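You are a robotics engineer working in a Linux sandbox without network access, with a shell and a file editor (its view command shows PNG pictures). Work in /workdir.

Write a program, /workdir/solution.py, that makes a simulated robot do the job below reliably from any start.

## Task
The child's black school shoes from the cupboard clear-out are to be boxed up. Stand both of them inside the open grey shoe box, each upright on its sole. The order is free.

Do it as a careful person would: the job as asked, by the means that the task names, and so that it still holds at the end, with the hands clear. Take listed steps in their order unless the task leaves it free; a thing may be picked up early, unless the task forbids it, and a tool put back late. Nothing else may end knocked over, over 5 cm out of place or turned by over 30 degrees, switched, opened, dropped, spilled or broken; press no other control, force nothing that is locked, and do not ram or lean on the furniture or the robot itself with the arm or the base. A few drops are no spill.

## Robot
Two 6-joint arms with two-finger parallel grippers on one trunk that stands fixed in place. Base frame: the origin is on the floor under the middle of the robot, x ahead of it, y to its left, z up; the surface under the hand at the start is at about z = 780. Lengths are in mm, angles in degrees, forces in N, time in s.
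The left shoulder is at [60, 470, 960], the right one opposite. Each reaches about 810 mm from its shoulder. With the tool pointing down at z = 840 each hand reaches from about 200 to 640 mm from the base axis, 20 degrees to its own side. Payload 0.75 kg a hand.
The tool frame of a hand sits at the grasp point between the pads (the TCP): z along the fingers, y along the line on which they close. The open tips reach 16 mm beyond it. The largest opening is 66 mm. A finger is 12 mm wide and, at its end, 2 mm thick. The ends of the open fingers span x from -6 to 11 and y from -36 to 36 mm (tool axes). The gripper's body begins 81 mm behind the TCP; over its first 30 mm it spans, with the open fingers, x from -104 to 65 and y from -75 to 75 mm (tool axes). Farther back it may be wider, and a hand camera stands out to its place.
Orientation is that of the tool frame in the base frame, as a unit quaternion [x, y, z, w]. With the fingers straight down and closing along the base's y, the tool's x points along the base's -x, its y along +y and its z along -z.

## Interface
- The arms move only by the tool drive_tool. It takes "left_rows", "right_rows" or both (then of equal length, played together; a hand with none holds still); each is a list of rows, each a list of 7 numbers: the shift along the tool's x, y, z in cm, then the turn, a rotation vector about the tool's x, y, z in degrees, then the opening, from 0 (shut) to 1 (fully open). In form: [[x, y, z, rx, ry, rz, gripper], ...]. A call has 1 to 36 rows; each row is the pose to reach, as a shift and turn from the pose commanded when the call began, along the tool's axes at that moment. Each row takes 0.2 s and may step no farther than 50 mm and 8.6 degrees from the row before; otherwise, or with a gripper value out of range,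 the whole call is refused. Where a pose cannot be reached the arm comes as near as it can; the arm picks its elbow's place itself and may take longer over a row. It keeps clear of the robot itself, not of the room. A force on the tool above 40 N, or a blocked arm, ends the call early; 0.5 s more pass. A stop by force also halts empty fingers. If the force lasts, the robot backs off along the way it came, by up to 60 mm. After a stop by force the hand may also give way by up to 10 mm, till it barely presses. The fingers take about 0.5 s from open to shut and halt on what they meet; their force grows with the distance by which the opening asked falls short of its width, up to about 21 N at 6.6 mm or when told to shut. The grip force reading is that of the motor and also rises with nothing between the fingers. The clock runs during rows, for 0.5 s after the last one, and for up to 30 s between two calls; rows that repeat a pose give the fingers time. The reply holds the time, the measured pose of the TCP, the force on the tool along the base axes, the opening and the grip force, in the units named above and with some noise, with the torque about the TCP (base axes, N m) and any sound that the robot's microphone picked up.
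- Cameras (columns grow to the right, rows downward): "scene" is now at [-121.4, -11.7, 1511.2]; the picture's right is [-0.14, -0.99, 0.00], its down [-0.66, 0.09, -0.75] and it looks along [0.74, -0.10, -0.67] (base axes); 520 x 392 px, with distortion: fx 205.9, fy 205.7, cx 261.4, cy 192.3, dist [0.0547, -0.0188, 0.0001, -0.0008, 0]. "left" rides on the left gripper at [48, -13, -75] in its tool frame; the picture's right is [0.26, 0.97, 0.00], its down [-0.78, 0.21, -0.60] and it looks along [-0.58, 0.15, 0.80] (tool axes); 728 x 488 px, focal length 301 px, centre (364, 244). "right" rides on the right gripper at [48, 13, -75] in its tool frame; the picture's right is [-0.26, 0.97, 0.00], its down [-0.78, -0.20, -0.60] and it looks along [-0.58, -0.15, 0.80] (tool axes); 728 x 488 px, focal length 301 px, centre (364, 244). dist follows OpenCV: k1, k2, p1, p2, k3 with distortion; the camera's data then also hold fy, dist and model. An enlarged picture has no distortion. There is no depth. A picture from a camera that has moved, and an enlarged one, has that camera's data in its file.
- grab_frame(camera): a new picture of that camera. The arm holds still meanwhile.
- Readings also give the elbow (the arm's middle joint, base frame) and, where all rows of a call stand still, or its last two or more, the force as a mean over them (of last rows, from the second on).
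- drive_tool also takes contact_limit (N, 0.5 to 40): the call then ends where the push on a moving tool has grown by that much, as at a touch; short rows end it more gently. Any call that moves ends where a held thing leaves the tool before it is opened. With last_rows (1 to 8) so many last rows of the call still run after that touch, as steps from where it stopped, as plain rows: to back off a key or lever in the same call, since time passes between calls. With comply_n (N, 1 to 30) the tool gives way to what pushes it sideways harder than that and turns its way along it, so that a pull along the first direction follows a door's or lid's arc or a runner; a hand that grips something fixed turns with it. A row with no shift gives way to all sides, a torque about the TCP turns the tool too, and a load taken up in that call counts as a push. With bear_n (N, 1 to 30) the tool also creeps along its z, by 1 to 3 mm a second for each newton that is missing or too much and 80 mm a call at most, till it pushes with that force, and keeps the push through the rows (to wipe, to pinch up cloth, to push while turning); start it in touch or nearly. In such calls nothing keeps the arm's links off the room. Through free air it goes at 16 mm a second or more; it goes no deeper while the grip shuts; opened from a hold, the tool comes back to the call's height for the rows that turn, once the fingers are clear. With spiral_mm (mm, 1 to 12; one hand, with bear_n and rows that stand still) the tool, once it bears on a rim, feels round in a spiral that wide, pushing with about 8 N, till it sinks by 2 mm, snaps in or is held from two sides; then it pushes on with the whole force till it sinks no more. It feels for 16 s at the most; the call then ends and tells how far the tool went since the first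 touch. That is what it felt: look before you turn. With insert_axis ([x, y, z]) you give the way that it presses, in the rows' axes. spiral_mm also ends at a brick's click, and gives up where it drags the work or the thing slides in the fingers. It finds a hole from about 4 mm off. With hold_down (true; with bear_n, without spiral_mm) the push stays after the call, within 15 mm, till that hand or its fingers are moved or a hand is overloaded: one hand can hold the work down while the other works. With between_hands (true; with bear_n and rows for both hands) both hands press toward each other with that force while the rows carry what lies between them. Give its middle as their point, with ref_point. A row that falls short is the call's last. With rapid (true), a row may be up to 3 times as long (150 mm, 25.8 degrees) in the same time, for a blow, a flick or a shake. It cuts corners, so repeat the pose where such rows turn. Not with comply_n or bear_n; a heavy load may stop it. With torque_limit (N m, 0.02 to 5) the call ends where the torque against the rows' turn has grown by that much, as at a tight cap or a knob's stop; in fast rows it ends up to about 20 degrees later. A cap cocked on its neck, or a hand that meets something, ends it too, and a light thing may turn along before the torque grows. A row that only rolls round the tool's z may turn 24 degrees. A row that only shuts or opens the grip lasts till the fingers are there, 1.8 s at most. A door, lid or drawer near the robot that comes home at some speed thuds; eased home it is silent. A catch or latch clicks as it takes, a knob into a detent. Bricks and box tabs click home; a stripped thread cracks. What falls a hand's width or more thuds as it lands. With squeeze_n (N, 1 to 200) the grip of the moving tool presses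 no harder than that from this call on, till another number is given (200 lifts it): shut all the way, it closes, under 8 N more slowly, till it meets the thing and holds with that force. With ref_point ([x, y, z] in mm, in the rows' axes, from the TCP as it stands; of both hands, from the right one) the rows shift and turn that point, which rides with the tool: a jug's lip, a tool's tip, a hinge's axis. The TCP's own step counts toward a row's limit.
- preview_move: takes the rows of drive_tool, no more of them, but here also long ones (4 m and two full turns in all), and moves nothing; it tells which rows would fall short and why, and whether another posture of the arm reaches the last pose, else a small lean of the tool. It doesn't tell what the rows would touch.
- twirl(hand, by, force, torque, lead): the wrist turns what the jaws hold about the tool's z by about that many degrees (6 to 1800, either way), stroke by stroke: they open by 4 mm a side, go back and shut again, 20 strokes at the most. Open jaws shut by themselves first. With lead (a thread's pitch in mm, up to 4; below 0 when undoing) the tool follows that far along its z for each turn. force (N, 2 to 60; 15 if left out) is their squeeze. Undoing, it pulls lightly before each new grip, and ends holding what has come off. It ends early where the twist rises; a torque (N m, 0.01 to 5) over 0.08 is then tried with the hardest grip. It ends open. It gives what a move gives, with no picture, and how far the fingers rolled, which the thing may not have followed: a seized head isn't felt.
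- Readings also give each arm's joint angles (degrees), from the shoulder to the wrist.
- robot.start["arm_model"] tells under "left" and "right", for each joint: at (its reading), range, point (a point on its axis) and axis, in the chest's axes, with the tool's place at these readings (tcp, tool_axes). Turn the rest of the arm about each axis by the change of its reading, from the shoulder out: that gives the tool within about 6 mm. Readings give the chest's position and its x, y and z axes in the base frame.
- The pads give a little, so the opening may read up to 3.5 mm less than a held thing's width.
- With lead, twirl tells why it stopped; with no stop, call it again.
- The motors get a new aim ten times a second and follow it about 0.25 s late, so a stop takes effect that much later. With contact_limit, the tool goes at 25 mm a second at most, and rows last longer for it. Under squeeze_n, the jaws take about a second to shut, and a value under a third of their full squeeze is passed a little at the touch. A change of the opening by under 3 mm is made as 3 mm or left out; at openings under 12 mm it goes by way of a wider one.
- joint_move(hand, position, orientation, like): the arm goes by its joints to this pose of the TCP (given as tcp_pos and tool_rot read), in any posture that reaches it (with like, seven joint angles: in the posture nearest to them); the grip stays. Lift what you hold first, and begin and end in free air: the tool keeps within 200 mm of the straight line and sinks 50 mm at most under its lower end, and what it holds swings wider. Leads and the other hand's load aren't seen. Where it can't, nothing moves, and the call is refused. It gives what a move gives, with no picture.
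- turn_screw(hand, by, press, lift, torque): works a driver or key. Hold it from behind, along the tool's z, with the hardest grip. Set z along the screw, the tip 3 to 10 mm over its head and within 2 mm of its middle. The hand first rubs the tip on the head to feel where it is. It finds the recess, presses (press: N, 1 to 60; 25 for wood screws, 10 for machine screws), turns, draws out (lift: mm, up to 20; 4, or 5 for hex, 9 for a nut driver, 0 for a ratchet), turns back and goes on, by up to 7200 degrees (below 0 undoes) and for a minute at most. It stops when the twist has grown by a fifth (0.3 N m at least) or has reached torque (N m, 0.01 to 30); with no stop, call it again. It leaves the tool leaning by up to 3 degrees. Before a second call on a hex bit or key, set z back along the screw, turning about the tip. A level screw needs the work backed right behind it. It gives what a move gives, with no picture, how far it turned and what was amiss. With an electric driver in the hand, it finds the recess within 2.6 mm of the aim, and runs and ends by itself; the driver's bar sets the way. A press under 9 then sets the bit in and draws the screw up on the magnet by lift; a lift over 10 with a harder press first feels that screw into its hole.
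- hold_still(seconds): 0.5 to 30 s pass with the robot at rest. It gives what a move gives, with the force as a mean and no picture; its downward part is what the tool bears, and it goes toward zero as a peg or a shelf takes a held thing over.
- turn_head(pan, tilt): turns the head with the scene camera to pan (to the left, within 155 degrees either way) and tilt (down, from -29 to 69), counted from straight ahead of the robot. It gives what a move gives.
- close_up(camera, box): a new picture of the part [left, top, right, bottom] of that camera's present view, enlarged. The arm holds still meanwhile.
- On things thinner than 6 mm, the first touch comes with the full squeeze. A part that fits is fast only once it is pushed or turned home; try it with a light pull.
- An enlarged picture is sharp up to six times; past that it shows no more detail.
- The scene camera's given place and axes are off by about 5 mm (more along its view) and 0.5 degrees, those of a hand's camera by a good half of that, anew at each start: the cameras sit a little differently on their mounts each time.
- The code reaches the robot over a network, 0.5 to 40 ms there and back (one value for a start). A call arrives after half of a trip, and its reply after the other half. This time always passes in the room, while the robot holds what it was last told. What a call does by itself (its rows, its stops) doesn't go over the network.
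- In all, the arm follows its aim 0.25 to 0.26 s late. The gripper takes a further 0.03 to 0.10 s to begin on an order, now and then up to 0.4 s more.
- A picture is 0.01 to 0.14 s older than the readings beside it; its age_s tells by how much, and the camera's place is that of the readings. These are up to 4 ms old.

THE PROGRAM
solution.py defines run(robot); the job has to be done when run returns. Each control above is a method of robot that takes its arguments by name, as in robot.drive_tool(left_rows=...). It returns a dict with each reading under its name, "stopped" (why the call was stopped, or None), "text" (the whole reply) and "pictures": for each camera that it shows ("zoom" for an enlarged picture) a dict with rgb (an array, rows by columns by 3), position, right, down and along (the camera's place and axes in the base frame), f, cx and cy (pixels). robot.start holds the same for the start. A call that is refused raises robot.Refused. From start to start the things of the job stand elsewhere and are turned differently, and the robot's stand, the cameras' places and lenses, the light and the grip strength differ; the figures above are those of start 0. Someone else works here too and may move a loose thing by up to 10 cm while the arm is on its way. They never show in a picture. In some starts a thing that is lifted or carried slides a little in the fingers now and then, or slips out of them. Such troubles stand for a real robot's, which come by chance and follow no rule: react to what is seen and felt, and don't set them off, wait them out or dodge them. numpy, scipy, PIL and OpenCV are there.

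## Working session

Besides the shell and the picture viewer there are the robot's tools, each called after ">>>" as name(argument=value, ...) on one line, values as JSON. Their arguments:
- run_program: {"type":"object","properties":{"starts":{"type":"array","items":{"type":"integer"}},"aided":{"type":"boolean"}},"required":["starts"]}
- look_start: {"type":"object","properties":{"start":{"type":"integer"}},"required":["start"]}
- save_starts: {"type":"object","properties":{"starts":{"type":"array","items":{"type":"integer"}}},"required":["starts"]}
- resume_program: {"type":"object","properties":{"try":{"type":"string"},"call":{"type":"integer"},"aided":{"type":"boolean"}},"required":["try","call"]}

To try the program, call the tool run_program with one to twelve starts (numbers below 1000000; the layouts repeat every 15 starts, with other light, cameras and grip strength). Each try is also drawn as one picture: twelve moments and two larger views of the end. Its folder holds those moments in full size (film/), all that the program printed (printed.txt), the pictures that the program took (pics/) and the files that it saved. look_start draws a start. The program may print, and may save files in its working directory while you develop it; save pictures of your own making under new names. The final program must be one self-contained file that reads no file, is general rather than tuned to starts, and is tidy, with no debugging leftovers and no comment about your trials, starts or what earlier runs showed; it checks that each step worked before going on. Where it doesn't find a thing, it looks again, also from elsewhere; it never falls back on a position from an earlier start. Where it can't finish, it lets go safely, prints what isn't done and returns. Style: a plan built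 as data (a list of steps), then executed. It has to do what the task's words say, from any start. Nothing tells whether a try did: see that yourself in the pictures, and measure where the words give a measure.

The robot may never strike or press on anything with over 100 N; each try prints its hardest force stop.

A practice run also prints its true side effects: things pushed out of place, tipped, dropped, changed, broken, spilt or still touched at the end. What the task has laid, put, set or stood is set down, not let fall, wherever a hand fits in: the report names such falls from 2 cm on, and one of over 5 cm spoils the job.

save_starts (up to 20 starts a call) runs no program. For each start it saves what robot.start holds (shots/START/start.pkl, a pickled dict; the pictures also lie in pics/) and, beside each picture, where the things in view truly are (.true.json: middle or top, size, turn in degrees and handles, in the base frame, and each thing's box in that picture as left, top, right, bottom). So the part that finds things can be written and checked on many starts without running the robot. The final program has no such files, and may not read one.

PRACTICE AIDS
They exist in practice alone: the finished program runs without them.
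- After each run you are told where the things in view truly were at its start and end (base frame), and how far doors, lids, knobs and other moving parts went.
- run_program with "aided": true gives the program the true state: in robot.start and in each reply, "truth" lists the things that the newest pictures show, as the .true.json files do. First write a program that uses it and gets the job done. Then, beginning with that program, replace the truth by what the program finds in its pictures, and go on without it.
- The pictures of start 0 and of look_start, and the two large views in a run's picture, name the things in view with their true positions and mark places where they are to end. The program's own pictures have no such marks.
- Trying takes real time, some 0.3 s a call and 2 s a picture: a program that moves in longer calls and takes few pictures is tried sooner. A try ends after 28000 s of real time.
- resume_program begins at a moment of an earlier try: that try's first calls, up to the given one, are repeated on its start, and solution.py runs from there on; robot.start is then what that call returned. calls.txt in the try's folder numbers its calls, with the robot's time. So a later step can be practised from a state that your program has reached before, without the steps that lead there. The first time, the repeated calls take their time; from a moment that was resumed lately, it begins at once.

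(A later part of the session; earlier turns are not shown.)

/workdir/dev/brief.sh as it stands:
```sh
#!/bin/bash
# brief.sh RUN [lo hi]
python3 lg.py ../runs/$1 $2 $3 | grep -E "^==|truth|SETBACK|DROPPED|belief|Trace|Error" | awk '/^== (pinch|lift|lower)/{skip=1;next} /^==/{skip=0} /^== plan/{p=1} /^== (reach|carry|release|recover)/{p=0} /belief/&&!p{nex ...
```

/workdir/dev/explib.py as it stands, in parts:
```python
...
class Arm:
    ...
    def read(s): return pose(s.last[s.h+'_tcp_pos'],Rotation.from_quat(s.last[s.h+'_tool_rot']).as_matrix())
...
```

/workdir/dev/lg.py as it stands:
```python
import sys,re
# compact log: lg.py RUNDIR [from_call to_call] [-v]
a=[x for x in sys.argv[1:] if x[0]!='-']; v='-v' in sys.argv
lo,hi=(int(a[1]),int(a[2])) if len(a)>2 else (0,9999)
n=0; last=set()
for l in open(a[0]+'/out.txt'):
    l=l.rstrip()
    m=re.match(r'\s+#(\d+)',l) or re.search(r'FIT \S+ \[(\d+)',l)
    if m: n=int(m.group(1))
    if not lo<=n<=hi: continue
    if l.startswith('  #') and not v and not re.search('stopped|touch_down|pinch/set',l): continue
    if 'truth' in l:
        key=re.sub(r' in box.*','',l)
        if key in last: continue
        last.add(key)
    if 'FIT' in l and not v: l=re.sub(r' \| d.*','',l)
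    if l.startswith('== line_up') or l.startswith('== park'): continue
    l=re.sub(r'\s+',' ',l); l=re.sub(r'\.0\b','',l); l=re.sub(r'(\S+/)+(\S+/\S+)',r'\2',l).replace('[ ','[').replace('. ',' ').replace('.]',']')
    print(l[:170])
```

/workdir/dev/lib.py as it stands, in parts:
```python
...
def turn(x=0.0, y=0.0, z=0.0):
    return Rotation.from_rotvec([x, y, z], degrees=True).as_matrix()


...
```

>>> run_program(starts=[96,97,98,99,100,101,102,103,104,105,109,111], aided=true)

```text
start 96: the program ran to its end; ended at 111 s after 111 calls; force stops 0; side effects: none; picture: runs/032_start96/film.png
truly, at the start (base frame, mm): school shoe middle [413.0, 329.0, 815.0], turned 178.0 degrees; shoe box top [382.0, 80.0, 784.0], turned 102.0 degrees; school shoe middle [387.0, -311.0, 815.0], turned 122.0 degrees; shoe box middle [382.0, 80.0, 838.0], turned 102.0 degrees; trainer middle [645.0, -296.0, 836.0], turned 179.0 degrees
truly, at the end (base frame, mm): school shoe middle [411.0, 123.0, 819.0], turned 109.0 degrees; shoe box top [382.0, 73.0, 784.0], turned 103.0 degrees; school shoe middle [364.0, 31.0, 819.0], turned 121.0 degrees
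skews (12, 0, 9)
Both shoes stand in the box.

start 97: the program ran to its end; ended at 164 s after 157 calls; force stops 0; side effects: none; picture: runs/032_start97/film.png
truly, at the start (base frame, mm): school shoe middle [431.0, 262.0, 815.0], turned 76.0 degrees; shoe box top [426.0, -139.0, 784.0], turned -172.0 degrees; school shoe middle [353.0, -431.0, 815.0], turned 97.0 degrees; shoe box middle [426.0, -139.0, 838.0], turned -172.0 degrees; trainer middle [695.0, -396.0, 836.0], turned 179.0 degrees; trainer middle [695.0, -509.0, 836.0], turned -178.0 degrees
truly, at the end (base frame, mm): school shoe middle [454.0, -91.0, 819.0], turned 2.0 degrees; school shoe middle [406.0, -177.0, 819.0], turned -179.0 degrees
skews (0, 0, 18)
Both shoes stand in the box.

start 98: the program ran to its end; ended at 134 s after 133 calls; force stops 0; side effects: none; picture: runs/032_start98/film.png
truly, at the start (base frame, mm): school shoe middle [488.0, 313.0, 815.0], turned -81.0 degrees; shoe box top [436.0, 52.0, 784.0], turned -172.0 degrees; school shoe middle [464.0, -417.0, 815.0], turned -111.0 degrees; shoe box middle [436.0, 52.0, 838.0], turned -172.0 degrees; trainer middle [695.0, -296.0, 836.0], turned 179.0 degrees; charity box middle [840.0, 270.0, 865.0], turned -90.0 degrees; trainer middle [695.0, -409.0, 836.0], turned -178.0 degrees
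truly, at the end (base frame, mm): school shoe middle [484.0, 14.0, 819.0], turned 14.0 degrees; shoe box top [436.0, 52.0, 784.0], turned -172.0 degrees; school shoe middle [394.0, 73.0, 819.0], turned 24.0 degrees
skews (24, 0, 0)
Setback: the way down was not free
Both shoes stand in the box.

start 99: the program ran to its end; ended at 123 s after 124 calls; force stops 0; side effects: none; picture: runs/032_start99/film.png
truly, at the start (base frame, mm): school shoe middle [345.0, 307.0, 815.0], turned -21.0 degrees; shoe box top [407.0, 14.0, 784.0], turned -105.0 degrees; school shoe middle [360.0, -391.0, 815.0], turned 151.0 degrees; shoe box middle [407.0, 14.0, 838.0], turned -105.0 degrees; trainer middle [645.0, -296.0, 836.0], turned 179.0 degrees; trainer middle [645.0, -409.0, 836.0], turned -178.0 degrees
truly, at the end (base frame, mm): school shoe middle [358.0, -19.0, 819.0], turned -95.0 degrees; shoe box top [400.0, 10.0, 784.0], turned -100.0 degrees; school shoe middle [447.0, 5.0, 819.0], turned 84.0 degrees
skews (12, 0, 9)
Setback: the shoe is not where it should be
Both shoes stand in the box.

start 100: the program ran to its end; ended at 112 s after 110 calls; force stops 0; side effects: none; picture: runs/032_start100/film.png
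truly, at the start (base frame, mm): school shoe middle [438.0, 248.0, 815.0], turned 34.0 degrees; shoe box top [371.0, -117.0, 784.0], turned -89.0 degrees; school shoe middle [401.0, -415.0, 815.0], turned 122.0 degrees; shoe box middle [371.0, -117.0, 838.0], turned -89.0 degrees; trainer middle [645.0, -396.0, 836.0], turned 179.0 degrees; trainer middle [645.0, -509.0, 836.0], turned -178.0 degrees; keep box middle [790.0, -165.0, 865.0], turned -90.0 degrees; charity box middle [790.0, 170.0, 865.0], turned -90.0 degrees; smooth leather loafer middle [650.0, -641.0, 823.0], turned 179.0 degrees
truly, at the end (base frame, mm): school shoe middle [345.0, -79.0, 819.0], turned -106.0 degrees; school shoe middle [415.0, -159.0, 819.0], turned -96.0 degrees
skews (24, 0, 0)
Both shoes stand in the box.

start 101: the program ran to its end; ended at 294 s after 293 calls; force stops 0; side effects: shoe box was pushed out of place; picture: runs/032_start101/film.png
truly, at the start (base frame, mm): school shoe middle [422.0, 330.0, 815.0], turned -44.0 degrees; shoe box top [371.0, -4.0, 784.0], turned -77.0 degrees; school shoe middle [333.0, -382.0, 815.0], turned 51.0 degrees; shoe box middle [371.0, -4.0, 838.0], turned -77.0 degrees; trainer middle [645.0, -296.0, 836.0], turned 179.0 degrees; charity box middle [790.0, 270.0, 865.0], turned -90.0 degrees
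truly, at the end (base frame, mm): school shoe middle [243.0, -42.0, 819.0], turned -85.0 degrees; shoe box top [279.0, -13.0, 784.0], turned -93.0 degrees; school shoe middle [324.0, 15.0, 819.0], turned 95.0 degrees
skews (24, 0, 18)
Setback: the shoe slipped out of the fingers
Setback: the way down was not free
Setback: the shoe slipped out
Setback: the way down was not free
Setback: the shoe slipped out of the fingers
Setback: the way down was not free
Setback: the way down was not free
Both shoes stand in the box.

start 102: the program ran to its end; ended at 208 s after 205 calls; force stops 0; side effects: none; picture: runs/032_start102/film.png
truly, at the start (base frame, mm): school shoe middle [336.0, 286.0, 815.0], turned -15.0 degrees; shoe box top [396.0, -86.0, 784.0], turned 93.0 degrees; school shoe middle [280.0, -410.0, 815.0], turned -84.0 degrees; shoe box middle [396.0, -86.0, 838.0], turned 93.0 degrees; trainer middle [645.0, -396.0, 836.0], turned 179.0 degrees
truly, at the end (base frame, mm): school shoe middle [365.0, -44.0, 819.0], turned -104.0 degrees; school shoe middle [437.0, -122.0, 819.0], turned -97.0 degrees
skews (24, 0, 0)
Setback: the shoe is not where it should be
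Setback: the way down was not free
Setback: the way down was not free
Setback: the way down was not free
Setback: the way down was not free
Both shoes stand in the box.

start 103: the program ran to its end; ended at 140 s after 144 calls; force stops 0; side effects: none; picture: runs/032_start103/film.png
truly, at the start (base frame, mm): school shoe middle [438.0, 297.0, 815.0], turned -10.0 degrees; shoe box top [401.0, -41.0, 784.0], turned 84.0 degrees; school shoe middle [314.0, -415.0, 815.0], turned 100.0 degrees; shoe box middle [401.0, -41.0, 838.0], turned 84.0 degrees; trainer middle [645.0, -346.0, 836.0], turned 179.0 degrees; trainer middle [645.0, -459.0, 836.0], turned -178.0 degrees
truly, at the end (base frame, mm): school shoe middle [376.0, -1.0, 819.0], turned -112.0 degrees; school shoe middle [433.0, -88.0, 819.0], turned -103.0 degrees
skews (24, 0, 18)
Setback: the shoe is not where it should be
Both shoes stand in the box.

start 104: the program ran to its end; ended at 127 s after 127 calls; force stops 0; side effects: none; picture: runs/032_start104/film.png
truly, at the start (base frame, mm): school shoe middle [386.0, 205.0, 815.0], turned -124.0 degrees; shoe box top [374.0, -62.0, 784.0], turned -16.0 degrees; school shoe middle [355.0, -424.0, 815.0], turned 64.0 degrees; shoe box middle [374.0, -62.0, 838.0], turned -16.0 degrees; trainer middle [645.0, -396.0, 836.0], turned 179.0 degrees
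truly, at the end (base frame, mm): school shoe middle [348.0, -14.0, 819.0], turned -17.0 degrees; shoe box top [376.0, -64.0, 784.0], turned -16.0 degrees; school shoe middle [401.0, -118.0, 819.0], turned -9.0 degrees
skews (0, 0, 18)
Setback: the shoe is not where it should be
Both shoes stand in the box.

start 105: the program ran to its end; ended at 195 s after 198 calls; force stops 0; side effects: school shoe r tipped; school shoe r was dropped, not set down; school shoe was let fall 7 cm into its place; picture: runs/032_start105/film.png
truly, at the start (base frame, mm): school shoe middle [385.0, 275.0, 815.0], turned 169.0 degrees; shoe box top [410.0, -41.0, 784.0], turned -99.0 degrees; school shoe middle [350.0, -331.0, 815.0], turned 150.0 degrees; shoe box middle [410.0, -41.0, 838.0], turned -99.0 degrees; trainer middle [645.0, -346.0, 836.0], turned 179.0 degrees; trainer middle [645.0, -459.0, 836.0], turned -178.0 degrees
truly, at the end (base frame, mm): school shoe middle [377.0, 184.0, 815.0], turned 153.0 degrees; shoe box top [411.0, -43.0, 784.0], turned -99.0 degrees; school shoe middle [377.0, -1.0, 819.0], turned 73.0 degrees
skews (24, 0, 0)
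Setback: the shoe is not where it should be
Setback: the way down was not free
Setback: the shoe slipped out of the fingers
Setback: the shoe has slid too far in the fingers
Setback: the way down was not free
Setback: the arm fell short
Not done: 1 of the two shoes not seen standing in the box.

start 109: the program ran to its end; ended at 284 s after 293 calls; force stops 0; side effects: none; picture: runs/032_start109/film.png
truly, at the start (base frame, mm): school shoe middle [360.0, 220.0, 815.0], turned -98.0 degrees; shoe box top [335.0, -68.0, 784.0], turned 89.0 degrees; school shoe middle [314.0, -428.0, 815.0], turned -137.0 degrees; shoe box middle [335.0, -68.0, 838.0], turned 89.0 degrees; trainer middle [595.0, -346.0, 836.0], turned 179.0 degrees; trainer middle [595.0, -459.0, 836.0], turned -178.0 degrees; smooth leather loafer middle [600.0, -591.0, 823.0], turned 179.0 degrees
truly, at the end (base frame, mm): school shoe middle [300.0, -34.0, 819.0], turned 82.0 degrees; shoe box top [335.0, -68.0, 784.0], turned 89.0 degrees; school shoe middle [377.0, -107.0, 819.0], turned -98.0 degrees
skews (24, 0, 0)
Setback: the arm fell short
Setback: the way down was not free
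Setback: the way down was not free
Setback: the way down was not free
Setback: the way down was not free
Setback: the way down was not free
Setback: the way down was not free
Setback: the way down was not free
Setback: the way down was not free
Setback: the way down was not free
Both shoes stand in the box.

start 111: the program ran to its end; ended at 214 s after 221 calls; force stops 0; side effects: none; picture: runs/032_start111/film.png
truly, at the start (base frame, mm): school shoe middle [413.0, 329.0, 815.0], turned 178.0 degrees; shoe box top [382.0, 80.0, 784.0], turned 102.0 degrees; school shoe middle [387.0, -311.0, 815.0], turned 122.0 degrees; shoe box middle [382.0, 80.0, 838.0], turned 102.0 degrees; trainer middle [645.0, -296.0, 836.0], turned 179.0 degrees
truly, at the end (base frame, mm): school shoe middle [330.0, 105.0, 819.0], turned 94.0 degrees; shoe box top [381.0, 75.0, 784.0], turned 102.0 degrees; school shoe middle [429.0, 46.0, 819.0], turned 103.0 degrees
skews (24, 0, 0)
Setback: the way down was not free
Setback: the way down was not free
Setback: the arm fell short
Setback: the shoe is not in the fingers as it should be
Setback: the shoe is not in the fingers as it should be
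Setback: the way down was not free
Both shoes stand in the box.
```

```bash
cd /workdir/dev; cp keep_solution.py ../solution.py; cat mc_a.txt; for s in 98 100 102 103 109 111; do echo "#### $s"; grep -E "^== (reach|pinch|lift|recover)|SETBACK" ../runs/032_start$s/out.txt | cut -c1-100 | awk '/^== reach/{r=$0; next} /^== pinch/{ph="pinch";next} /^== lift/{print r, "OK"; next} /SETBACK/{print r, ph, $0; ph=""}'; done
```

```text
81 {-1} [325.  85.] 105 520 507 [(array([452., 154.]), 97), (array([ 349., -428.]), -72)] 5.1s
1 500 [1.2, 1.5, 2.1, 2.7, 3.2, 5.1]
#### 98
== reach right -1 [-45.   26.5  43. ] yaw -177.0 tilt 24.0 pinch !!!! SETBACK the way down was not free
== reach right -1 [-45.  -23.5  43. ] yaw -178.0 tilt 24.0 OK
== reach left 1 [-45.   23.5  43. ] yaw -2.0 tilt 24.0 OK
#### 100
== reach left 1 [-45.  -26.5  43. ] yaw 177.0 tilt 24.0 OK
== reach right -1 [-45.  -23.5  43. ] yaw -178.0 tilt 24.0 OK
#### 102
== reach left 1 [-45.  -26.5  43. ] yaw 177.0 tilt 24.0  !!!! SETBACK the shoe is not where it should be
== reach left 1 [-45.  -26.5  43. ] yaw 177.0 tilt 24.0 OK
== reach right -1 [-45.  -23.5  43. ] yaw 2.0 tilt 24.0 pinch !!!! SETBACK the way down was not free
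== reach right -1 [-45.  -23.5  43. ] yaw -178.0 tilt 24.0 pinch !!!! SETBACK the way down was not free
== reach right -1 [-45.  -23.5  43. ] yaw 2.0 tilt 24.0 pinch !!!! SETBACK the way down was not free
== reach right -1 [-45.  -23.5  43. ] yaw -178.0 tilt 24.0 pinch !!!! SETBACK the way down was not free
== reach right -1 [-45.  -23.5  43. ] yaw -178.0 tilt 24.0 OK
#### 103
== reach left 1 [-45.   23.5  43. ] yaw 16.3 tilt 23.9  !!!! SETBACK the shoe is not where it should be
== reach right -1 [-45.  -23.5  43. ] yaw -159.7 tilt 23.9 OK
== reach left 1 [-45.  -26.5  43. ] yaw -164.7 tilt 23.9 OK
#### 109
== reach right -1 [-45.  -23.5  43. ] yaw 2.0 tilt 24.0  !!!! SETBACK the arm fell short
== reach right -1 [-45.  -23.5  43. ] yaw -178.0 tilt 24.0 OK
== reach left 1 [-45.   23.5  43. ] yaw 178.0 tilt 24.0 pinch !!!! SETBACK the way down was not free
== reach left 1 [-45.   23.5  43. ] yaw -2.0 tilt 24.0 pinch !!!! SETBACK the way down was not free
== reach left 1 [-45.  -26.5  43. ] yaw 177.0 tilt 24.0 pinch !!!! SETBACK the way down was not free
== reach left 1 [-45.   23.5  43. ] yaw 178.0 tilt 24.0 pinch !!!! SETBACK the way down was not free
== reach left 1 [-45.  -26.5  43. ] yaw 177.0 tilt 24.0 pinch !!!! SETBACK the way down was not free
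== reach left 1 [-45.   23.5  43. ] yaw -2.0 tilt 24.0 pinch !!!! SETBACK the way down was not free
== reach left 1 [-45.  -26.5  43. ] yaw 177.0 tilt 24.0 pinch !!!! SETBACK the way down was not free
== reach left 1 [-45.   23.5  43. ] yaw -2.0 tilt 24.0 pinch !!!! SETBACK the way down was not free
== reach left 1 [-45.  -26.5  43. ] yaw -3.0 tilt 24.0 pinch !!!! SETBACK the way down was not free
== reach left 1 [-45.  -26.5  43. ] yaw -3.0 tilt 24.0 OK
#### 111
== reach right -1 [-45.   26.5  43. ] yaw -177.0 tilt 24.0 pinch !!!! SETBACK the way down was not free
== reach right -1 [-45.   26.5  43. ] yaw -177.0 tilt 24.0 pinch !!!! SETBACK the way down was not free
== reach right -1 [-45.   26.5  43. ] yaw 3.0 tilt 24.0 OK
== reach left 1 [-45.  -26.5  43. ] yaw -3.0 tilt 24.0 pinch !!!! SETBACK the arm fell short
== reach left 1 [-45.  -26.5  43. ] yaw 177.0 tilt 24.0 pinch !!!! SETBACK the shoe is not in the fingers as it should be
== reach left 1 [-45.  -26.5  43. ] yaw 177.0 tilt 24.0 pinch !!!! SETBACK the shoe is not in the fingers as it should be
== reach left 1 [-45.   23.5  43. ] yaw 178.0 tilt 24.0 pinch !!!! SETBACK the way down was not free
== reach left 1 [-45.  -26.5  43. ] yaw 177.0 tilt 24.0 OK
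```

```bash
cd /workdir/dev; python3 lg.py ../runs/032_start109 | grep -vE "belief" | sed -n 1,75p | cut -c1-190
```

```text
== plan
 FIT survey/find_box [8] Box 0.93 [0.93] [316.8 -64.9 780 ] yaw 89.1 tilt 0
 FIT find_another_shoe/identify_shoe [9] Shoe 1 0.9 [0.9] [344.1 223.9 780 ] yaw -98.3 tilt 0
 FIT find_another_shoe/identify_shoe [9] Shoe -1 0.65 [0.65] [337.8 225.2 780 ] yaw -102.3 tilt 0
 FIT find_another_shoe/add [9] Shoe 1 0.9 [0.9] [344.1 223.9 780 ] yaw -98.3 tilt 0
 FIT find_another_shoe/identify_shoe [10] Shoe -1 0.88 [0.88] [295.2 -424.7 780 ] yaw -137.2 tilt 0
 FIT find_another_shoe/add [10] Shoe -1 0.89 [0.89] [295.2 -424.7 780 ] yaw -137.2 tilt 0
 truth [360, 220, 815] -98 0 [780, 850] in box [0 0] 0 []
 truth [314, -428, 815] -137 0 [780, 850] in box [0 0] 0 []
== reach right -1 [-45 -23.5 43 ] yaw 2 tilt 24
!!!! SETBACK the arm fell short
== recover
== plan
 FIT survey/find_box [17] Box 0.92 [0.92] [316.9 -65.1 780 ] yaw 89.1 tilt 0
 FIT survey/find_shoes [18] Shoe 1 0.92 [0.92] [342.5 223 782.1] yaw -97.9 tilt 0.6
 FIT find_shoes/add [18] Shoe 1 0.9 [0.9] [344.1 223.6 780 ] yaw -98.2 tilt 0
 FIT survey/find_shoes [19] Shoe -1 0.89 [0.89] [294.5 -424.4 781.3] yaw -137.3 tilt 0.1
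 FIT find_shoes/add [19] Shoe -1 0.89 [0.89] [295.3 -425.1 780 ] yaw -137.1 tilt 0
== reach right -1 [-45 -23.5 43 ] yaw -178 tilt 24
 FIT reach/sight_shoe [21] Shoe -1 0.86 [0.86] [298.9 -425.2 780 ] yaw -137.4 tilt 0
 FIT reach/sight_shoe [27] Shoe -1 0.9 [0.9] [299.1 -425.5 780 ] yaw -137.6 tilt 0
== pinch right -1 [-45 -23.5 43 ] yaw -178 tilt 24
 #31 t=30.1 set_fingers/drive right 3 [324.4 -379.5 820.8] F [4.1, 4.6, 6.1] w 3.6 33.4
 FIT pinch [32] Shoe -1 0.82 [0.82] [313.8 -440.3 795.9] yaw -135.2 tilt 24.5
 truth [321, -431, 827] -134 25 [772, 882] in box [-363.2 7.7] 137 ([335, -68], 89)
== lift right -1
 FIT sight_load/sight_box [35] Box 0.73 [0.73] [317.1 -64.8 780 ] yaw 89.1 tilt 0
 FIT lift/sight_load [34, 35] Shoe -1 0.85 [0.81, 0.95] [293.7 -441.5 1001.8] yaw -134.8 tilt 23.9
 truth [302, -432, 1034] -135 24 [979, 1090] in box [-364.5 26.6] 136 ([335, -68], 89)
== carry right -1 [-39.5 -40.8 4 ] yaw 172.3 tilt 0
 truth [376, -109, 1027] -98 3 [988, 1065] in box [-40.3 -41.7] 173 ([335, -68], 89)
== lower right -1 [-39.5 -40.8 4 ] yaw 172.3 tilt 0
 FIT sight_load/sight_box [38] Box 0.9 [0.9] [317.1 -64.9 780 ] yaw 89.2 tilt 0
 FIT sight_goal/sight_load [37, 38] Shoe -1 0.92 [0.93, 0.9] [361.8 -107.6 992.6] yaw -98.8 tilt 2.3
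 FIT line_up/sight_goal [37, 38] Box 0.89 [0.5, 0.91, 0.94, 0.91] [317.1 -64.9 780 ] yaw 89.2 tilt 0
 FIT sight_load/sight_box [43] Box 0.94 [0.94] [317.2 -65 780 ] yaw 89.2 tilt 0
 FIT sight_goal/sight_load [42, 43] Shoe -1 0.91 [0.89, 0.93] [356.9 -105.9 922.3] yaw -98 tilt 0
 FIT line_up/sight_goal [42, 43] Box 0.92 [0.7, 0.94, 0.89, 0.93] [317.2 -65 780 ] yaw 89.2 tilt 0
 truth [374, -108, 956] -97 1 [918, 993] in box [-39.3 -39.7] 174 ([335, -68], 89)
 FIT sight_load/sight_box [51] Box 0.95 [0.95] [317.1 -65 780 ] yaw 89.2 tilt 0
 FIT sight_goal/sight_load [50, 51] Shoe -1 0.93 [0.93, 0.94] [358.4 -105.4 889.6] yaw -98.4 tilt 0
 FIT line_up/sight_goal [50, 51] Box 0.93 [0.6, 0.95, 0.93, 0.94] [317 -65 780] yaw 89.2 tilt 0
 truth [375, -108, 924] -98 1 [888, 960] in box [-39.3 -40.7] 173 ([335, -68], 89)
 FIT sight_load/sight_box [57] Box 0.94 [0.94] [317.1 -65 780 ] yaw 89.2 tilt 0
 FIT sight_goal/sight_load [56, 57] Shoe -1 0.86 [0.92, 0.79] [358.9 -105.8 828.1] yaw -97.8 tilt 1.1
 FIT line_up/sight_goal [56, 57] Box 0.9 [0.05, 0.94, 0.93, 0.79] [317.1 -65 780 ] yaw 89.2 tilt 0
 truth [374, -108, 864] -97 2 [827, 901] in box [-39.3 -39.7] 174 ([335, -68], 89)
 #60 t=54.8 move/drive right 8 [352 -60 830.2] F [-4.4, -5.3, -1.3] w 3.6 33.3 8 stopped in row 8 (right hand): the force on the tool changed by as much as
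 #61 t=55.5 move/drive right 1 [355.5 -58.5 833.1] F [-12.4, -17.4, -1.8] w 3.6 33.2
 truth [377, -108, 822] -98 1 [786, 858] in box [-39.3 -42.7] 173 ([335, -68], 89)
== release right -1 [-39.5 -40.8 4 ] yaw 172.3 tilt 0
 FIT release/sight_box [65] Box 0.93 [0.93] [317 -65.2 780 ] yaw 89.2 tilt 0
 FIT release [64, 65] Box 0.93 [0.96, 0.93] [317 -65.2 780 ] yaw 89.2 tilt 0
 FIT release [64, 65] Shoe -1 0.85 [0.92, 0.8] [359.9 -104.5 783.8] yaw -99.1 tilt 0.2
 truth [377, -107, 819] -98 0 [784, 854] in box [-38.3 -42.7] 173 ([335, -68], 89)
== reach left 1 [-45 23.5 43 ] yaw 178 tilt 24
 FIT reach/sight_shoe [69] Shoe 1 0.97 [0.97] [348.3 222.4 780 ] yaw -98.3 tilt 0
 FIT reach/sight_shoe [75] Shoe 1 0.96 [0.96] [348.3 222.5 780 ] yaw -98.4 tilt 0
== pinch left 1 [-45 23.5 43 ] yaw 178 tilt 24
!!!! SETBACK the way down was not free
 truth [359, 220, 816] -98 2 [779, 854] in box [288.4 -19 ] 173 ([335, -68], 89)
== recover
 truth [358, 224, 815] -93 0 [780, 850] in box [0 0] 0 []
== plan
 FIT survey/find_box [84] Box 0.92 [0.92] [317.1 -65 780 ] yaw 89.1 tilt 0
 FIT survey/find_shoes [85] Shoe 1 0.92 [0.92] [341.2 227.4 782.2] yaw -93.1 tilt 0.5
 FIT find_shoes/add [85] Shoe 1 0.9 [0.9] [342.8 228.1 780 ] yaw -93.4 tilt 0
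 FIT survey/find_shoes [86] Shoe -1 0.82 [0.82] [359.7 -104.6 784.1] yaw -99.1 tilt 0.2
 FIT find_shoes/add [86] Shoe -1 0.82 [0.82] [359.9 -104.6 784 ] yaw -99.2 tilt 0
== reach left 1 [-45 23.5 43 ] yaw -2 tilt 24
 FIT reach/sight_shoe [88] Shoe 1 0.91 [0.91] [344.7 226 780 ] yaw -93.5 tilt 0
 FIT reach/sight_shoe [94] Shoe 1 0.86 [0.86] [344.4 225.8 780 ] yaw -93.5 tilt 0
== pinch left 1 [-45 23.5 43 ] yaw -2 tilt 24
!!!! SETBACK the way down was not free
 truth [356, 225, 817] -93 3 [779, 855] in box [293.3 -15.9] 178 ([335, -68], 89)
```

```bash
cd /workdir/dev; for s in 101 105; do echo "#### $s"; ./brief.sh 032_start$s | grep -v belief | cut -c1-118 | uniq; done
```

```text
#### 101
== plan
 truth [422, 330, 815] -44 0 [780, 850]
 truth [333, -382, 815] 51 0 [780, 850]
== reach left 1 [-45 -26.5 43 ] yaw 15.3 tilt 23.9
!!!! SETBACK the shoe slipped out of the fingers
== recover
== plan
== reach right -1 [-45 26.5 43 ] yaw 21.3 tilt 23.9
== carry right -1 [-34.9 39.6 4 ] yaw -173.2 tilt 0
 truth [395, 16, 1019] 103 16 [955, 1083] in box [-14.1 27.9] -180 box [371, -4], -77)
== release right -1 [-34.9 39.6 4 ] yaw -173.2 tilt 0
 truth [403, 37, 819] 109 0 [784, 854] in box [-30.7 38.2] -173 box [372, -1], -78)
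== reach left 1 [-45 23.5 43 ] yaw 16.3 tilt 23.9
!!!! SETBACK the way down was not free
== recover
 truth [397, 319, 815] -3 0 [780, 850]
== plan
== reach left 1 [-45 23.5 43 ] yaw 16.3 tilt 23.9
== carry left 1 [36.5 -38.8 4 ] yaw 7.7 tilt 0
 truth [335, -4, 1009] -68 16 [947, 1071] in box [-4.8 -36.8] 10 box [372, -1], -78)
!!!! SETBACK the shoe slipped out
== recover
== plan
== reach left 1 [-45 23.5 43 ] yaw 16.3 tilt 23.9
!!!! SETBACK the way down was not free
== recover
== plan
== reach right 1 [-45 23.5 43 ] yaw 159.7 tilt 23.9
!!!! SETBACK the shoe slipped out of the fingers
== recover
== plan
== reach right 1 [-45 -26.5 43 ] yaw 158.7 tilt 23.9
!!!! SETBACK the way down was not free
== recover
 truth [276, 1, 819] -83 0 [784, 854]
 truth [358, 19, 819] 105 0 [784, 854]
== plan
== reach right 1 [-45 -26.5 43 ] yaw 158.7 tilt 23.9
!!!! SETBACK the way down was not free
== recover
 truth [259, -3, 819] -81 0 [784, 854]
 truth [340, 18, 819] 108 0 [784, 854]
== plan
== reach right 1 [-45 23.5 43 ] yaw -20.3 tilt 23.9
== carry right 1 [33.5 -36.8 4 ] yaw 7.7 tilt 0
 truth [236, -42, 1025] -90 3 [985, 1065] in box [30.2 -41.5] 3 box [279, -14], -93)
== release right 1 [33.5 -34.8 4 ] yaw 9.2 tilt 0
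== plan
#### 105
== plan
 truth [385, 275, 815] 169 0 [780, 850]
 truth [350, -331, 815] 150 0 [780, 850]
== reach right -1 [-45 -23.5 43 ] yaw -178 tilt 24
!!!! SETBACK the shoe is not where it should be
 truth [334, -392, 815] 156 0 [780, 850] in box [358.6 -20.2] -105 box [410, -41], -99)
== recover
== plan
== reach left 1 [-45 -26.5 43 ] yaw 177 tilt 24
!!!! SETBACK the way down was not free
== recover
 truth [387, 273, 815] 166 0 [780, 850]
== plan
== reach left 1 [-45 23.5 43 ] yaw 178 tilt 24
!!!! SETBACK the shoe slipped out of the fingers
== recover
== plan
== reach right -1 [-45 -23.5 43 ] yaw 2 tilt 24
!!!! SETBACK the shoe has slid too far in the fingers
== recover
 truth [323, -389, 815] 157 0 [780, 850]
== plan
== reach right -1 [-45 26.5 43 ] yaw -177 tilt 24
!!!! SETBACK the way down was not free
== recover
== plan
== reach right -1 [-45 26.5 43 ] yaw 3 tilt 24
!!!! SETBACK the arm fell short
== recover
== plan
== reach right -1 [-45 -23.5 43 ] yaw 2 tilt 24
== carry right -1 [36.5 36.6 4 ] yaw -8.6 tilt 0
 truth [364, -18, 1032] 74 4 [989, 1074] in box [-20.6 -48.8] 173 box [409, -46], -99)
== release right -1 [36.5 36.6 4 ] yaw -8.6 tilt 0
 truth [377, -1, 819] 73 0 [784, 854] in box [-36.2 -40.2] 172 box [411, -43], -99)
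== plan
```

```bash
cd /workdir/dev; python3 lg.py ../runs/032_start105 -v | awk '/== reach left 1 \[-45 23.5/{p=1} p{print; n++} n>48{exit}' | cut -c1-200; python3 lg.py ../runs/032_start105 | tail -40 | cut -c1-160
```

```text
== reach left 1 [-45 23.5 43 ] yaw 178 tilt 24
 #47 t=43.4 move/drive left 11 [408.8 190.2 938.9] F [1.8, -0.9, 5.8] w 41 0.2
 FIT reach/sight_shoe [48] Shoe 1 0.87 [0.87] [383.7 273.5 780 ] yaw 165.7 tilt 0 | d [-0.9 0.5 1.8 -0.2 0.1 0.3] [0.4 -0.2 -0 0 0 -0.1] 0.1s
 #49 t=44.7 move/drive left 3 [410.3 191.4 920 ] F [1.3, -1.6, 5.6] w 41 0.2
 #50 t=45.8 move/drive left 3 [413.2 200.3 904.8] F [1.2, -1.7, 4.8] w 41 0.1
 #51 t=47 move/drive left 3 [414.7 208 887.9] F [1.7, -2.3, 6.1] w 41 0
 #52 t=48.1 move/drive left 3 [417.9 214.4 871.7] F [1.4, -3.2, 5.8] w 41 0.1
 #53 t=48.8 move/drive left 1 [417.5 217.6 865.6] F [2.1, -2.8, 5.9] w 41 0.1
 FIT reach/sight_shoe [54] Shoe 1 0.89 [0.89] [383.3 273.5 780 ] yaw 165.8 tilt 0 | d [0.8 0.1 -0.8 -0.1 0.2 -0.2] [-0.4 -0 0 0 -0 0.1] 0.1s
 belief 1 [383.3 273.5 780 ] yaw 165.8 tilt 0 in box [306.8 70.8 0 ] yaw 84.9 tilt 0
== pinch left 1 [-45 23.5 43 ] yaw 178 tilt 24
 #55 t=50.1 move/drive left 3 [418 224.6 849.5] F [1.5, -2.7, 5.3] w 41 0.1
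 #56 t=51.2 move/drive left 3 [420.5 231.8 833.2] F [0.9, -2.2, 5.3] w 41 0.1
 #57 t=52.1 move/drive left 2 [421.1 236.8 820 ] F [1.3, -3.2, 5] w 41 0
 #58 t=53.4 set_fingers/drive left 3 [421.8 237.7 819.7] F [-0.3, 0.7, 7] w 3.8 28.2
 FIT pinch [59] Shoe 1 0.91 [0.91] [388.5 292.1 796.3] yaw 163.3 tilt 26.5 | d [5.2 18.6 16.3 26 -4.5 -2.4] 0.1s
 belief 1 [388.5 292.1 796.3] yaw 163.3 tilt 26.5 in box [326 68.6 16.3] yaw 82.4 tilt 26.5
 truth [389, 277, 828] 164 27 [771, 884] in box [-310.8 -70.5] -97 ([410, -41], -99)
== lift left 1
 #60 t=56.5 move/drive left 11 [375.3 223.8 977.8] F [0.7, 0.9, -0.1] w 0 16.5 stopped in row 10 (left hand): the held thing left the tool; the commanded
 #61 t=57.6 move/drive left 3 [375.9 223.2 1023.3] F [1.5, -0.4, -7.3] w 0 16.1
 FIT sight_load/sight_box [63] Box 0.73 [0.73] [404.7 -44.8 780 ] yaw 80.9 tilt 0 | d [-0.2 -4.2 0 0 -0 0 ] 0.1s
!!!! SETBACK the shoe slipped out of the fingers
 belief 1 [341.8 278.2 1003.3] yaw 162.9 tilt 28.1 in box [309.1 112.9 223.3] yaw 82 tilt 28.1
 truth [377, 183, 815] 152 96 [758, 873] in box [-221.2 -67.4] -109 ([409, -46], -99)
== recover
 #64 t=59.1 set_fingers/drive left 3 [376 222.9 1025.2] F [-0.4, 0, -7.6] w 17.9 0
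 #65 t=61.4 move/drive left 9 [232.3 480.2 1076.6] F [10.5, -0.8, 5.5] w 17.9 0.2
== plan
 FIT survey/find_box [69] Box 0.87 [0.87] [404.3 -44.3 780 ] yaw 80.8 tilt 0 | d 0.0s
 FIT survey/find_shoes [70] Shoe 1 0.01 [0.01] [342.6 279.1 780 ] yaw 162.7 tilt 0 | d [0 0 0 0 0 0] 0.1s
 FIT survey/find_shoes [71] Shoe -1 0.93 [0.93] [330.4 -391.6 779.7] yaw 156.3 tilt 0.1 | d [0.3 1.2 -0.3 -0.1 -0 -0 ] 0.1s
 FIT find_shoes/add [71] Shoe -1 0.93 [0.93] [330.2 -391.4 780 ] yaw 156.3 tilt 0 | d [-0.2 0.2 -0 -0 0 0 ] 0.1s
 FIT find_another_shoe/identify_shoe [72] Shoe 1 0.78 [0.78] [394.4 216.6 810.7] yaw 144.7 tilt 96.6 | d 2.2s
 FIT find_another_shoe/add [72] Shoe 1 0.66 [0.66] [387.5 212.5 821.1] yaw 144.8 tilt 96.6 | d [-6.9 -4.1 -0 0 0 0.1] 0.0s
 belief -1 [330.2 -391.4 780 ] yaw 156.3 tilt 0 in box [-354.5 17.5 0 ] yaw 75.5 tilt 0
 belief 1 [387.5 212.5 821.1] yaw 144.8 tilt 96.6 in box [250.8 57.7 41.1] yaw 64 tilt 96.6
== reach right -1 [-45 -23.5 43 ] yaw 2 tilt 24
 #73 t=70 move/drive right 21 [406.7 -344.6 974.9] F [1.7, 1, 6] w 41 0.1
 #74 t=70.7 move/drive right 1 [407.5 -344 936.1] F [1.4, 0.2, 5.5] w 41 0.2
 FIT reach/sight_shoe [75] Shoe -1 0.9 [0.9] [329.9 -391.1 780 ] yaw 156.6 tilt 0 | d [0.7 -0.6 -1.5 0.1 1.9 -0.1] [-0.3 0.3 0 -0 -0 0.3] 0.1s
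 #76 t=72 move/drive right 3 [400.5 -347.1 916.3] F [4.2, 2.4, 5.1] w 41 0
 #77 t=73.1 move/drive right 3 [396.3 -353.6 899.6] F [4.8, 4.1, 4.5] w 41 0
 #78 t=74.2 move/drive right 3 [396.2 -361.8 886.5] F [1.5, 1.7, 6.5] w 41 0.1
 #79 t=75.3 move/drive right 3 [392.7 -368.2 870 ] F [2, 3.3, 6.3] w 41 0
 #80 t=76 move/drive right 1 [391.6 -370.2 865.4] F [-3.2, -0.4, 5] w 41 0
 FIT reach/sight_shoe [81] Shoe -1 0.88 [0.88] [329.9 -390.9 780 ] yaw 157 tilt 0 | d [-0.1 -0.5 -2.2 -0.2 -0.1 -0.3] [0 0.2 0 0 -0 0.4] 0.1s
 belief -1 [329.9 -390.9 780 ] yaw 157 tilt 0 in box [-354 17.9 0 ] yaw 76.2 tilt 0
== pinch right -1 [-45 -23.5 43 ] yaw 2 tilt 24
 FIT sight_load/sight_box [164] Box 0.91 [0.91] [404.7 -44.1 780 ] yaw 80.7 tilt 0
 FIT sight_goal/sight_load [163, 164] Shoe -1 0.87 [0.67, 0.93] [364.4 -18.7 995.7] yaw 73.8 tilt 4
 FIT line_up/sight_goal [163, 164] Box 0.9 [0.99, 0.92, 0.66, 0.93] [404.7 -44.1 780 ] yaw 80.7 tilt 0
 belief -1 [364.1 -18.7 996 ] yaw 73.8 tilt 4.1 in box [18.4 44.2 216 ] yaw -6.9 tilt 4.1
 FIT sight_load/sight_box [170] Box 0.9 [0.9] [404.5 -44 780 ] yaw 80.8 tilt 0
 FIT sight_goal/sight_load [169, 170] Shoe -1 0.87 [0.72, 0.92] [376.1 -1.4 925.1] yaw 71.8 tilt 4.6
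 FIT line_up/sight_goal [169, 170] Box 0.89 [0.99, 0.9, 0.71, 0.92] [404.5 -44 780 ] yaw 80.8 tilt 0
 belief -1 [376.3 -1.4 924.8] yaw 71.8 tilt 4.6 in box [37.6 34.7 144.8] yaw -9 tilt 4.6
 truth [378, 0, 961] 72 5 [918, 1005] in box [-40.6 -37.8] 171 ([409, -46], -99)
 FIT sight_load/sight_box [174] Box 0.94 [0.94] [404.7 -44 780 ] yaw 80.8 tilt 0
 FIT sight_goal/sight_load [173, 174] Shoe -1 0.86 [0.72, 0.9] [374.3 -1.5 895.2] yaw 72 tilt 5.3
 FIT line_up/sight_goal [173, 174] Box 0.9 [0.82, 0.94, 0.73, 0.9] [404.7 -44 780 ] yaw 80.8 tilt 0
 belief -1 [374.2 -1.5 895.4] yaw 71.9 tilt 5.3 in box [37.1 36.9 115.4] yaw -8.9 tilt 5.3
 truth [377, 0, 931] 72 5 [887, 976] in box [-40.4 -38.8] 171 ([409, -46], -99)
 FIT sight_load/sight_box [180] Box 0.93 [0.93] [405.2 -44 780 ] yaw 80.7 tilt 0
 FIT sight_goal/sight_load [179, 180] Shoe -1 0.83 [0.69, 0.89] [374.4 -2.7 831.3] yaw 71.7 tilt 5.8
 FIT line_up/sight_goal [179, 180] Box 0.86 [0.3, 0.93, 0.68, 0.88] [405.2 -44 780 ] yaw 80.7 tilt 0
 belief -1 [372.3 -2.8 833.5] yaw 71.2 tilt 6.2 in box [35.4 39.1 53.5] yaw -9.6 tilt 6.2
 truth [378, -2, 868] 72 6 [822, 913] in box [-38.6 -37.5] 171 ([409, -46], -99)
 #183 t=183 move/drive right 8 [393.9 -45.3 833.4] F [-12.2, -17, -2.8] w 3.5 28.1 8 stopped in row 6 (right hand): the force on the tool changed by as much as
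 #184 t=183.8 move/drive right 1 [390.7 -46.5 835.5] F [-12.4, -17.5, -2.6] w 3.5 27.8
 #185 t=185.5 move/drive right 6 [393.5 -43.6 825.5] F [6.6, 9.8, 13.3] w 3.8 27.7 35
 #186 t=186.2 move/drive right 1 [390.9 -45.3 828.8] F [-14.7, -20.7, -0.9] w 3.8 27.9
 belief -1 [371 -3.8 783.7] yaw 72.5 tilt 7.1 in box [34.2 40.2 3.7] yaw -8.2 tilt 7.1
 truth [377, 184, 815] 153 96 [758, 873] in box [-218.9 -69.1] -108 ([411, -43], -99)
 truth [378, -1, 821] 73 1 [785, 858] in box [-36.3 -39.2] 172 ([411, -43], -99)
== release right -1 [36.5 36.6 4 ] yaw -8.6 tilt 0
 FIT release/sight_box [190] Box 0.89 [0.89] [406.8 -41.7 780 ] yaw 80.7 tilt 0
 FIT release [189, 190] Box 0.89 [0.89, 0.89] [406.8 -41.7 780 ] yaw 80.7 tilt 0
 FIT release [189, 190] Shoe -1 0.91 [0.9, 0.93] [373.2 -0.3 783.8] yaw 72.5 tilt 0.7
 belief -1 [373.2 -0.3 784 ] yaw 72.5 tilt 0 in box [35.5 39.8 4 ] yaw -8.2 tilt 0
 truth [377, -1, 819] 73 0 [784, 854] in box [-36.2 -40.2] 172 ([411, -43], -99)
== plan
 FIT survey/find_box [196] Box 0.82 [0.82] [409 -43.4 780 ] yaw 80.6 tilt 0
 FIT survey/find_shoes [197] Shoe -1 0.94 [0.94] [375.4 -2.4 784.7] yaw 72.3 tilt 1
 FIT find_shoes/add [197] Shoe -1 0.93 [0.93] [375.7 -1.6 784 ] yaw 72.7 tilt 0
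 FIT survey/find_shoes [198] Shoe 1 0.78 [0.78] [387.2 211.4 825.3] yaw 144.3 tilt 98.7
 FIT find_shoes/add [198] Shoe 1 0.78 [0.78] [386.9 211.3 825.7] yaw 144.3 tilt 98.7
 belief -1 [375.7 -1.6 784 ] yaw 72.7 tilt 0 in box [35.9 39.7 4 ] yaw -7.9 tilt 0
 belief 1 [386.9 211.3 825.7] yaw 144.3 tilt 98.7 in box [247.7 63.2 45.7] yaw 63.7 tilt 98.7Traceback (most recent call last):
  File "/workdir/dev/lg.py", line 19, in <module>
    print(l[:170])
    ~~~~~^^^^^^^^^
BrokenPipeError: [Errno 32] Broken pipe
```

View /workdir/runs/032_start105/film.png

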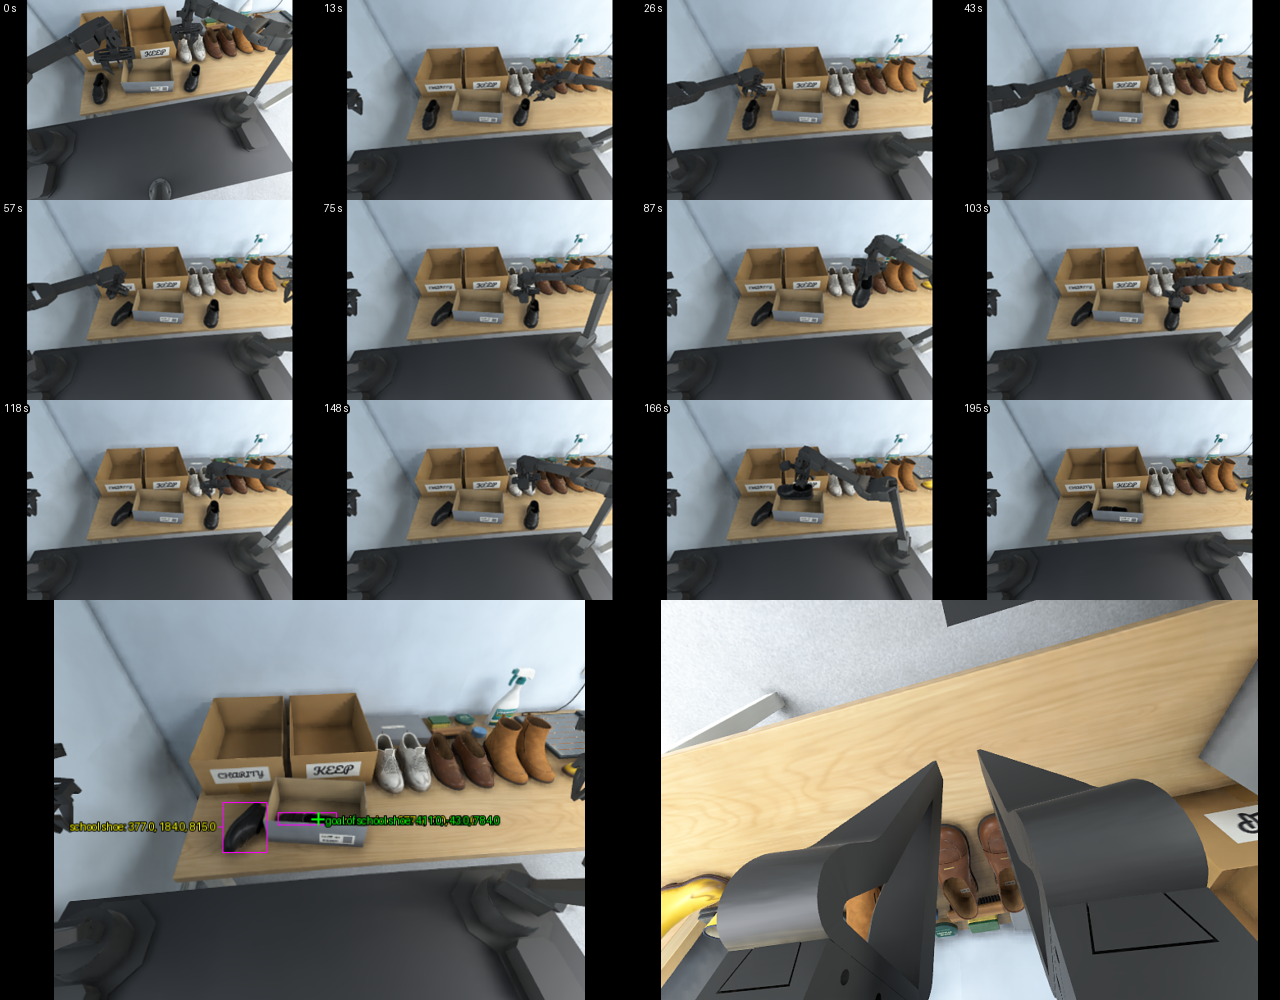

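```bash
cd /workdir/dev; cat > leans.py <<'EOF'
from off import *
import re
rows=[]
for d in sorted(sum((glob.glob(f'../runs/{p}') for p in sys.argv[1:]),[])):
    try: log=pickle.load(open(d+'/log.pkl','rb')); L=open(d+'/out.txt').read().split('\n')
    except Exception: continue
    for i,l in enumerate(L):
        if l.startswith('== pinch'):
            hand=l.split()[2]; gy=float(re.findall(r'[-\d.]+',l.split('[')[1])[1])
            b=[x for x in L[max(0,i-6):i] if 'belief' in x][-1]; yaw=float(b.split('yaw')[1].split()[0]); tilt=float(b.split('tilt')[1].split()[0])
            if tilt>3: continue
            j=i+1
            while not L[j].startswith('=='): j+=1
            seg=L[i:j]; n=[int(x.split()[0][1:]) for x in seg if x.startswith('  #')]
            if not n: continue
            q=log[n[0]][3][hand+'_tool_rot']; rel=turn(z=-yaw)@Rotation.from_quat(q).as_matrix()
            res=[x for x in seg if 'SETBACK' in x]
            after=''
            if not res and L[j].startswith('== lift'):
                k=j+1
                while not L[k].startswith('=='): k+=1
                sb=[x for x in L[j:k] if 'SETBACK' in x]
                if sb: after=sb[0][13:]+' '+' '.join(x.split(']')[1].split('[')[0] for x in L[j:k] if 'truth' in x)
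            rows.append((round(np.degrees(np.arcsin(rel[1,2]*np.sign(gy)))),round(np.degrees(np.arcsin(-rel[0,2]))),res[0][13:] if res else 'ok',after,d[8:]))
print(len(rows))
for r in sorted(rows):
    if abs(r[0])>9 or r[2]!='ok' or abs(r[1])>12: print(*r)
EOF
python3 leans.py '02[0-9]_*' '03[02]_*'
```

```text
247
-28 -5 the way down was not free  032_start101
-26 14 ok  032_start111
-25 0 ok  032_start98
-25 2 ok  032_start103
-25 2 ok  032_start105
-25 2 ok the shoe has slid too far in the fingers  152.0 96   176.0 44  032_start105
-25 23 the shoe is not in the fingers as it should be  032_start111
-24 -1 ok  032_start100
-24 0 ok  032_start109
-23 -2 ok  032_start102
-23 0 ok the shoe slipped out of the fingers  152.0 96   156.0 0  032_start105
-23 4 ok  032_start103
-23 23 the shoe is not in the fingers as it should be  032_start111
-22 1 ok  032_start109
-22 3 ok  032_start102
-20 6 ok the shoe slipped out of the fingers  -5.0 0   51.0 0  032_start101
-17 8 ok  032_start101
-13 7 ok the shoe slipped out of the fingers  -85.0 0   103.0 0  032_start101
-11 0 ok  032_start99
-5 -4 the way down was not free  023_start38
1 19 ok  028_start66
10 21 ok  032_start96
13 1 ok  032_start96
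15 3 ok  032_start99
19 5 the way down was not free  032_start101
19 7 the way down was not free  032_start101
20 9 ok  032_start101
20 9 the way down was not free  032_start101
21 3 ok  032_start101
22 0 the way down was not free  032_start105
22 0 the way down was not free  032_start109
23 -1 the way down was not free  032_start109
23 -1 the way down was not free  032_start109
24 -1 the way down was not free  032_start109
24 -1 the way down was not free  032_start109
24 0 ok  032_start98
24 0 the way down was not free  032_start109
25 -1 the way down was not free  032_start109
25 -1 the way down was not free  032_start109
25 -1 the way down was not free  032_start109
25 0 ok  032_start100
25 0 ok  032_start111
25 0 the way down was not free  032_start111
25 0 the way down was not free  032_start98
25 1 the way down was not free  032_start102
25 1 the way down was not free  032_start111
25 2 the way down was not free  032_start105
26 1 the way down was not free  032_start102
26 1 the way down was not free  032_start102
26 1 the way down was not free  032_start102
26 18 the way down was not free  032_start111
```

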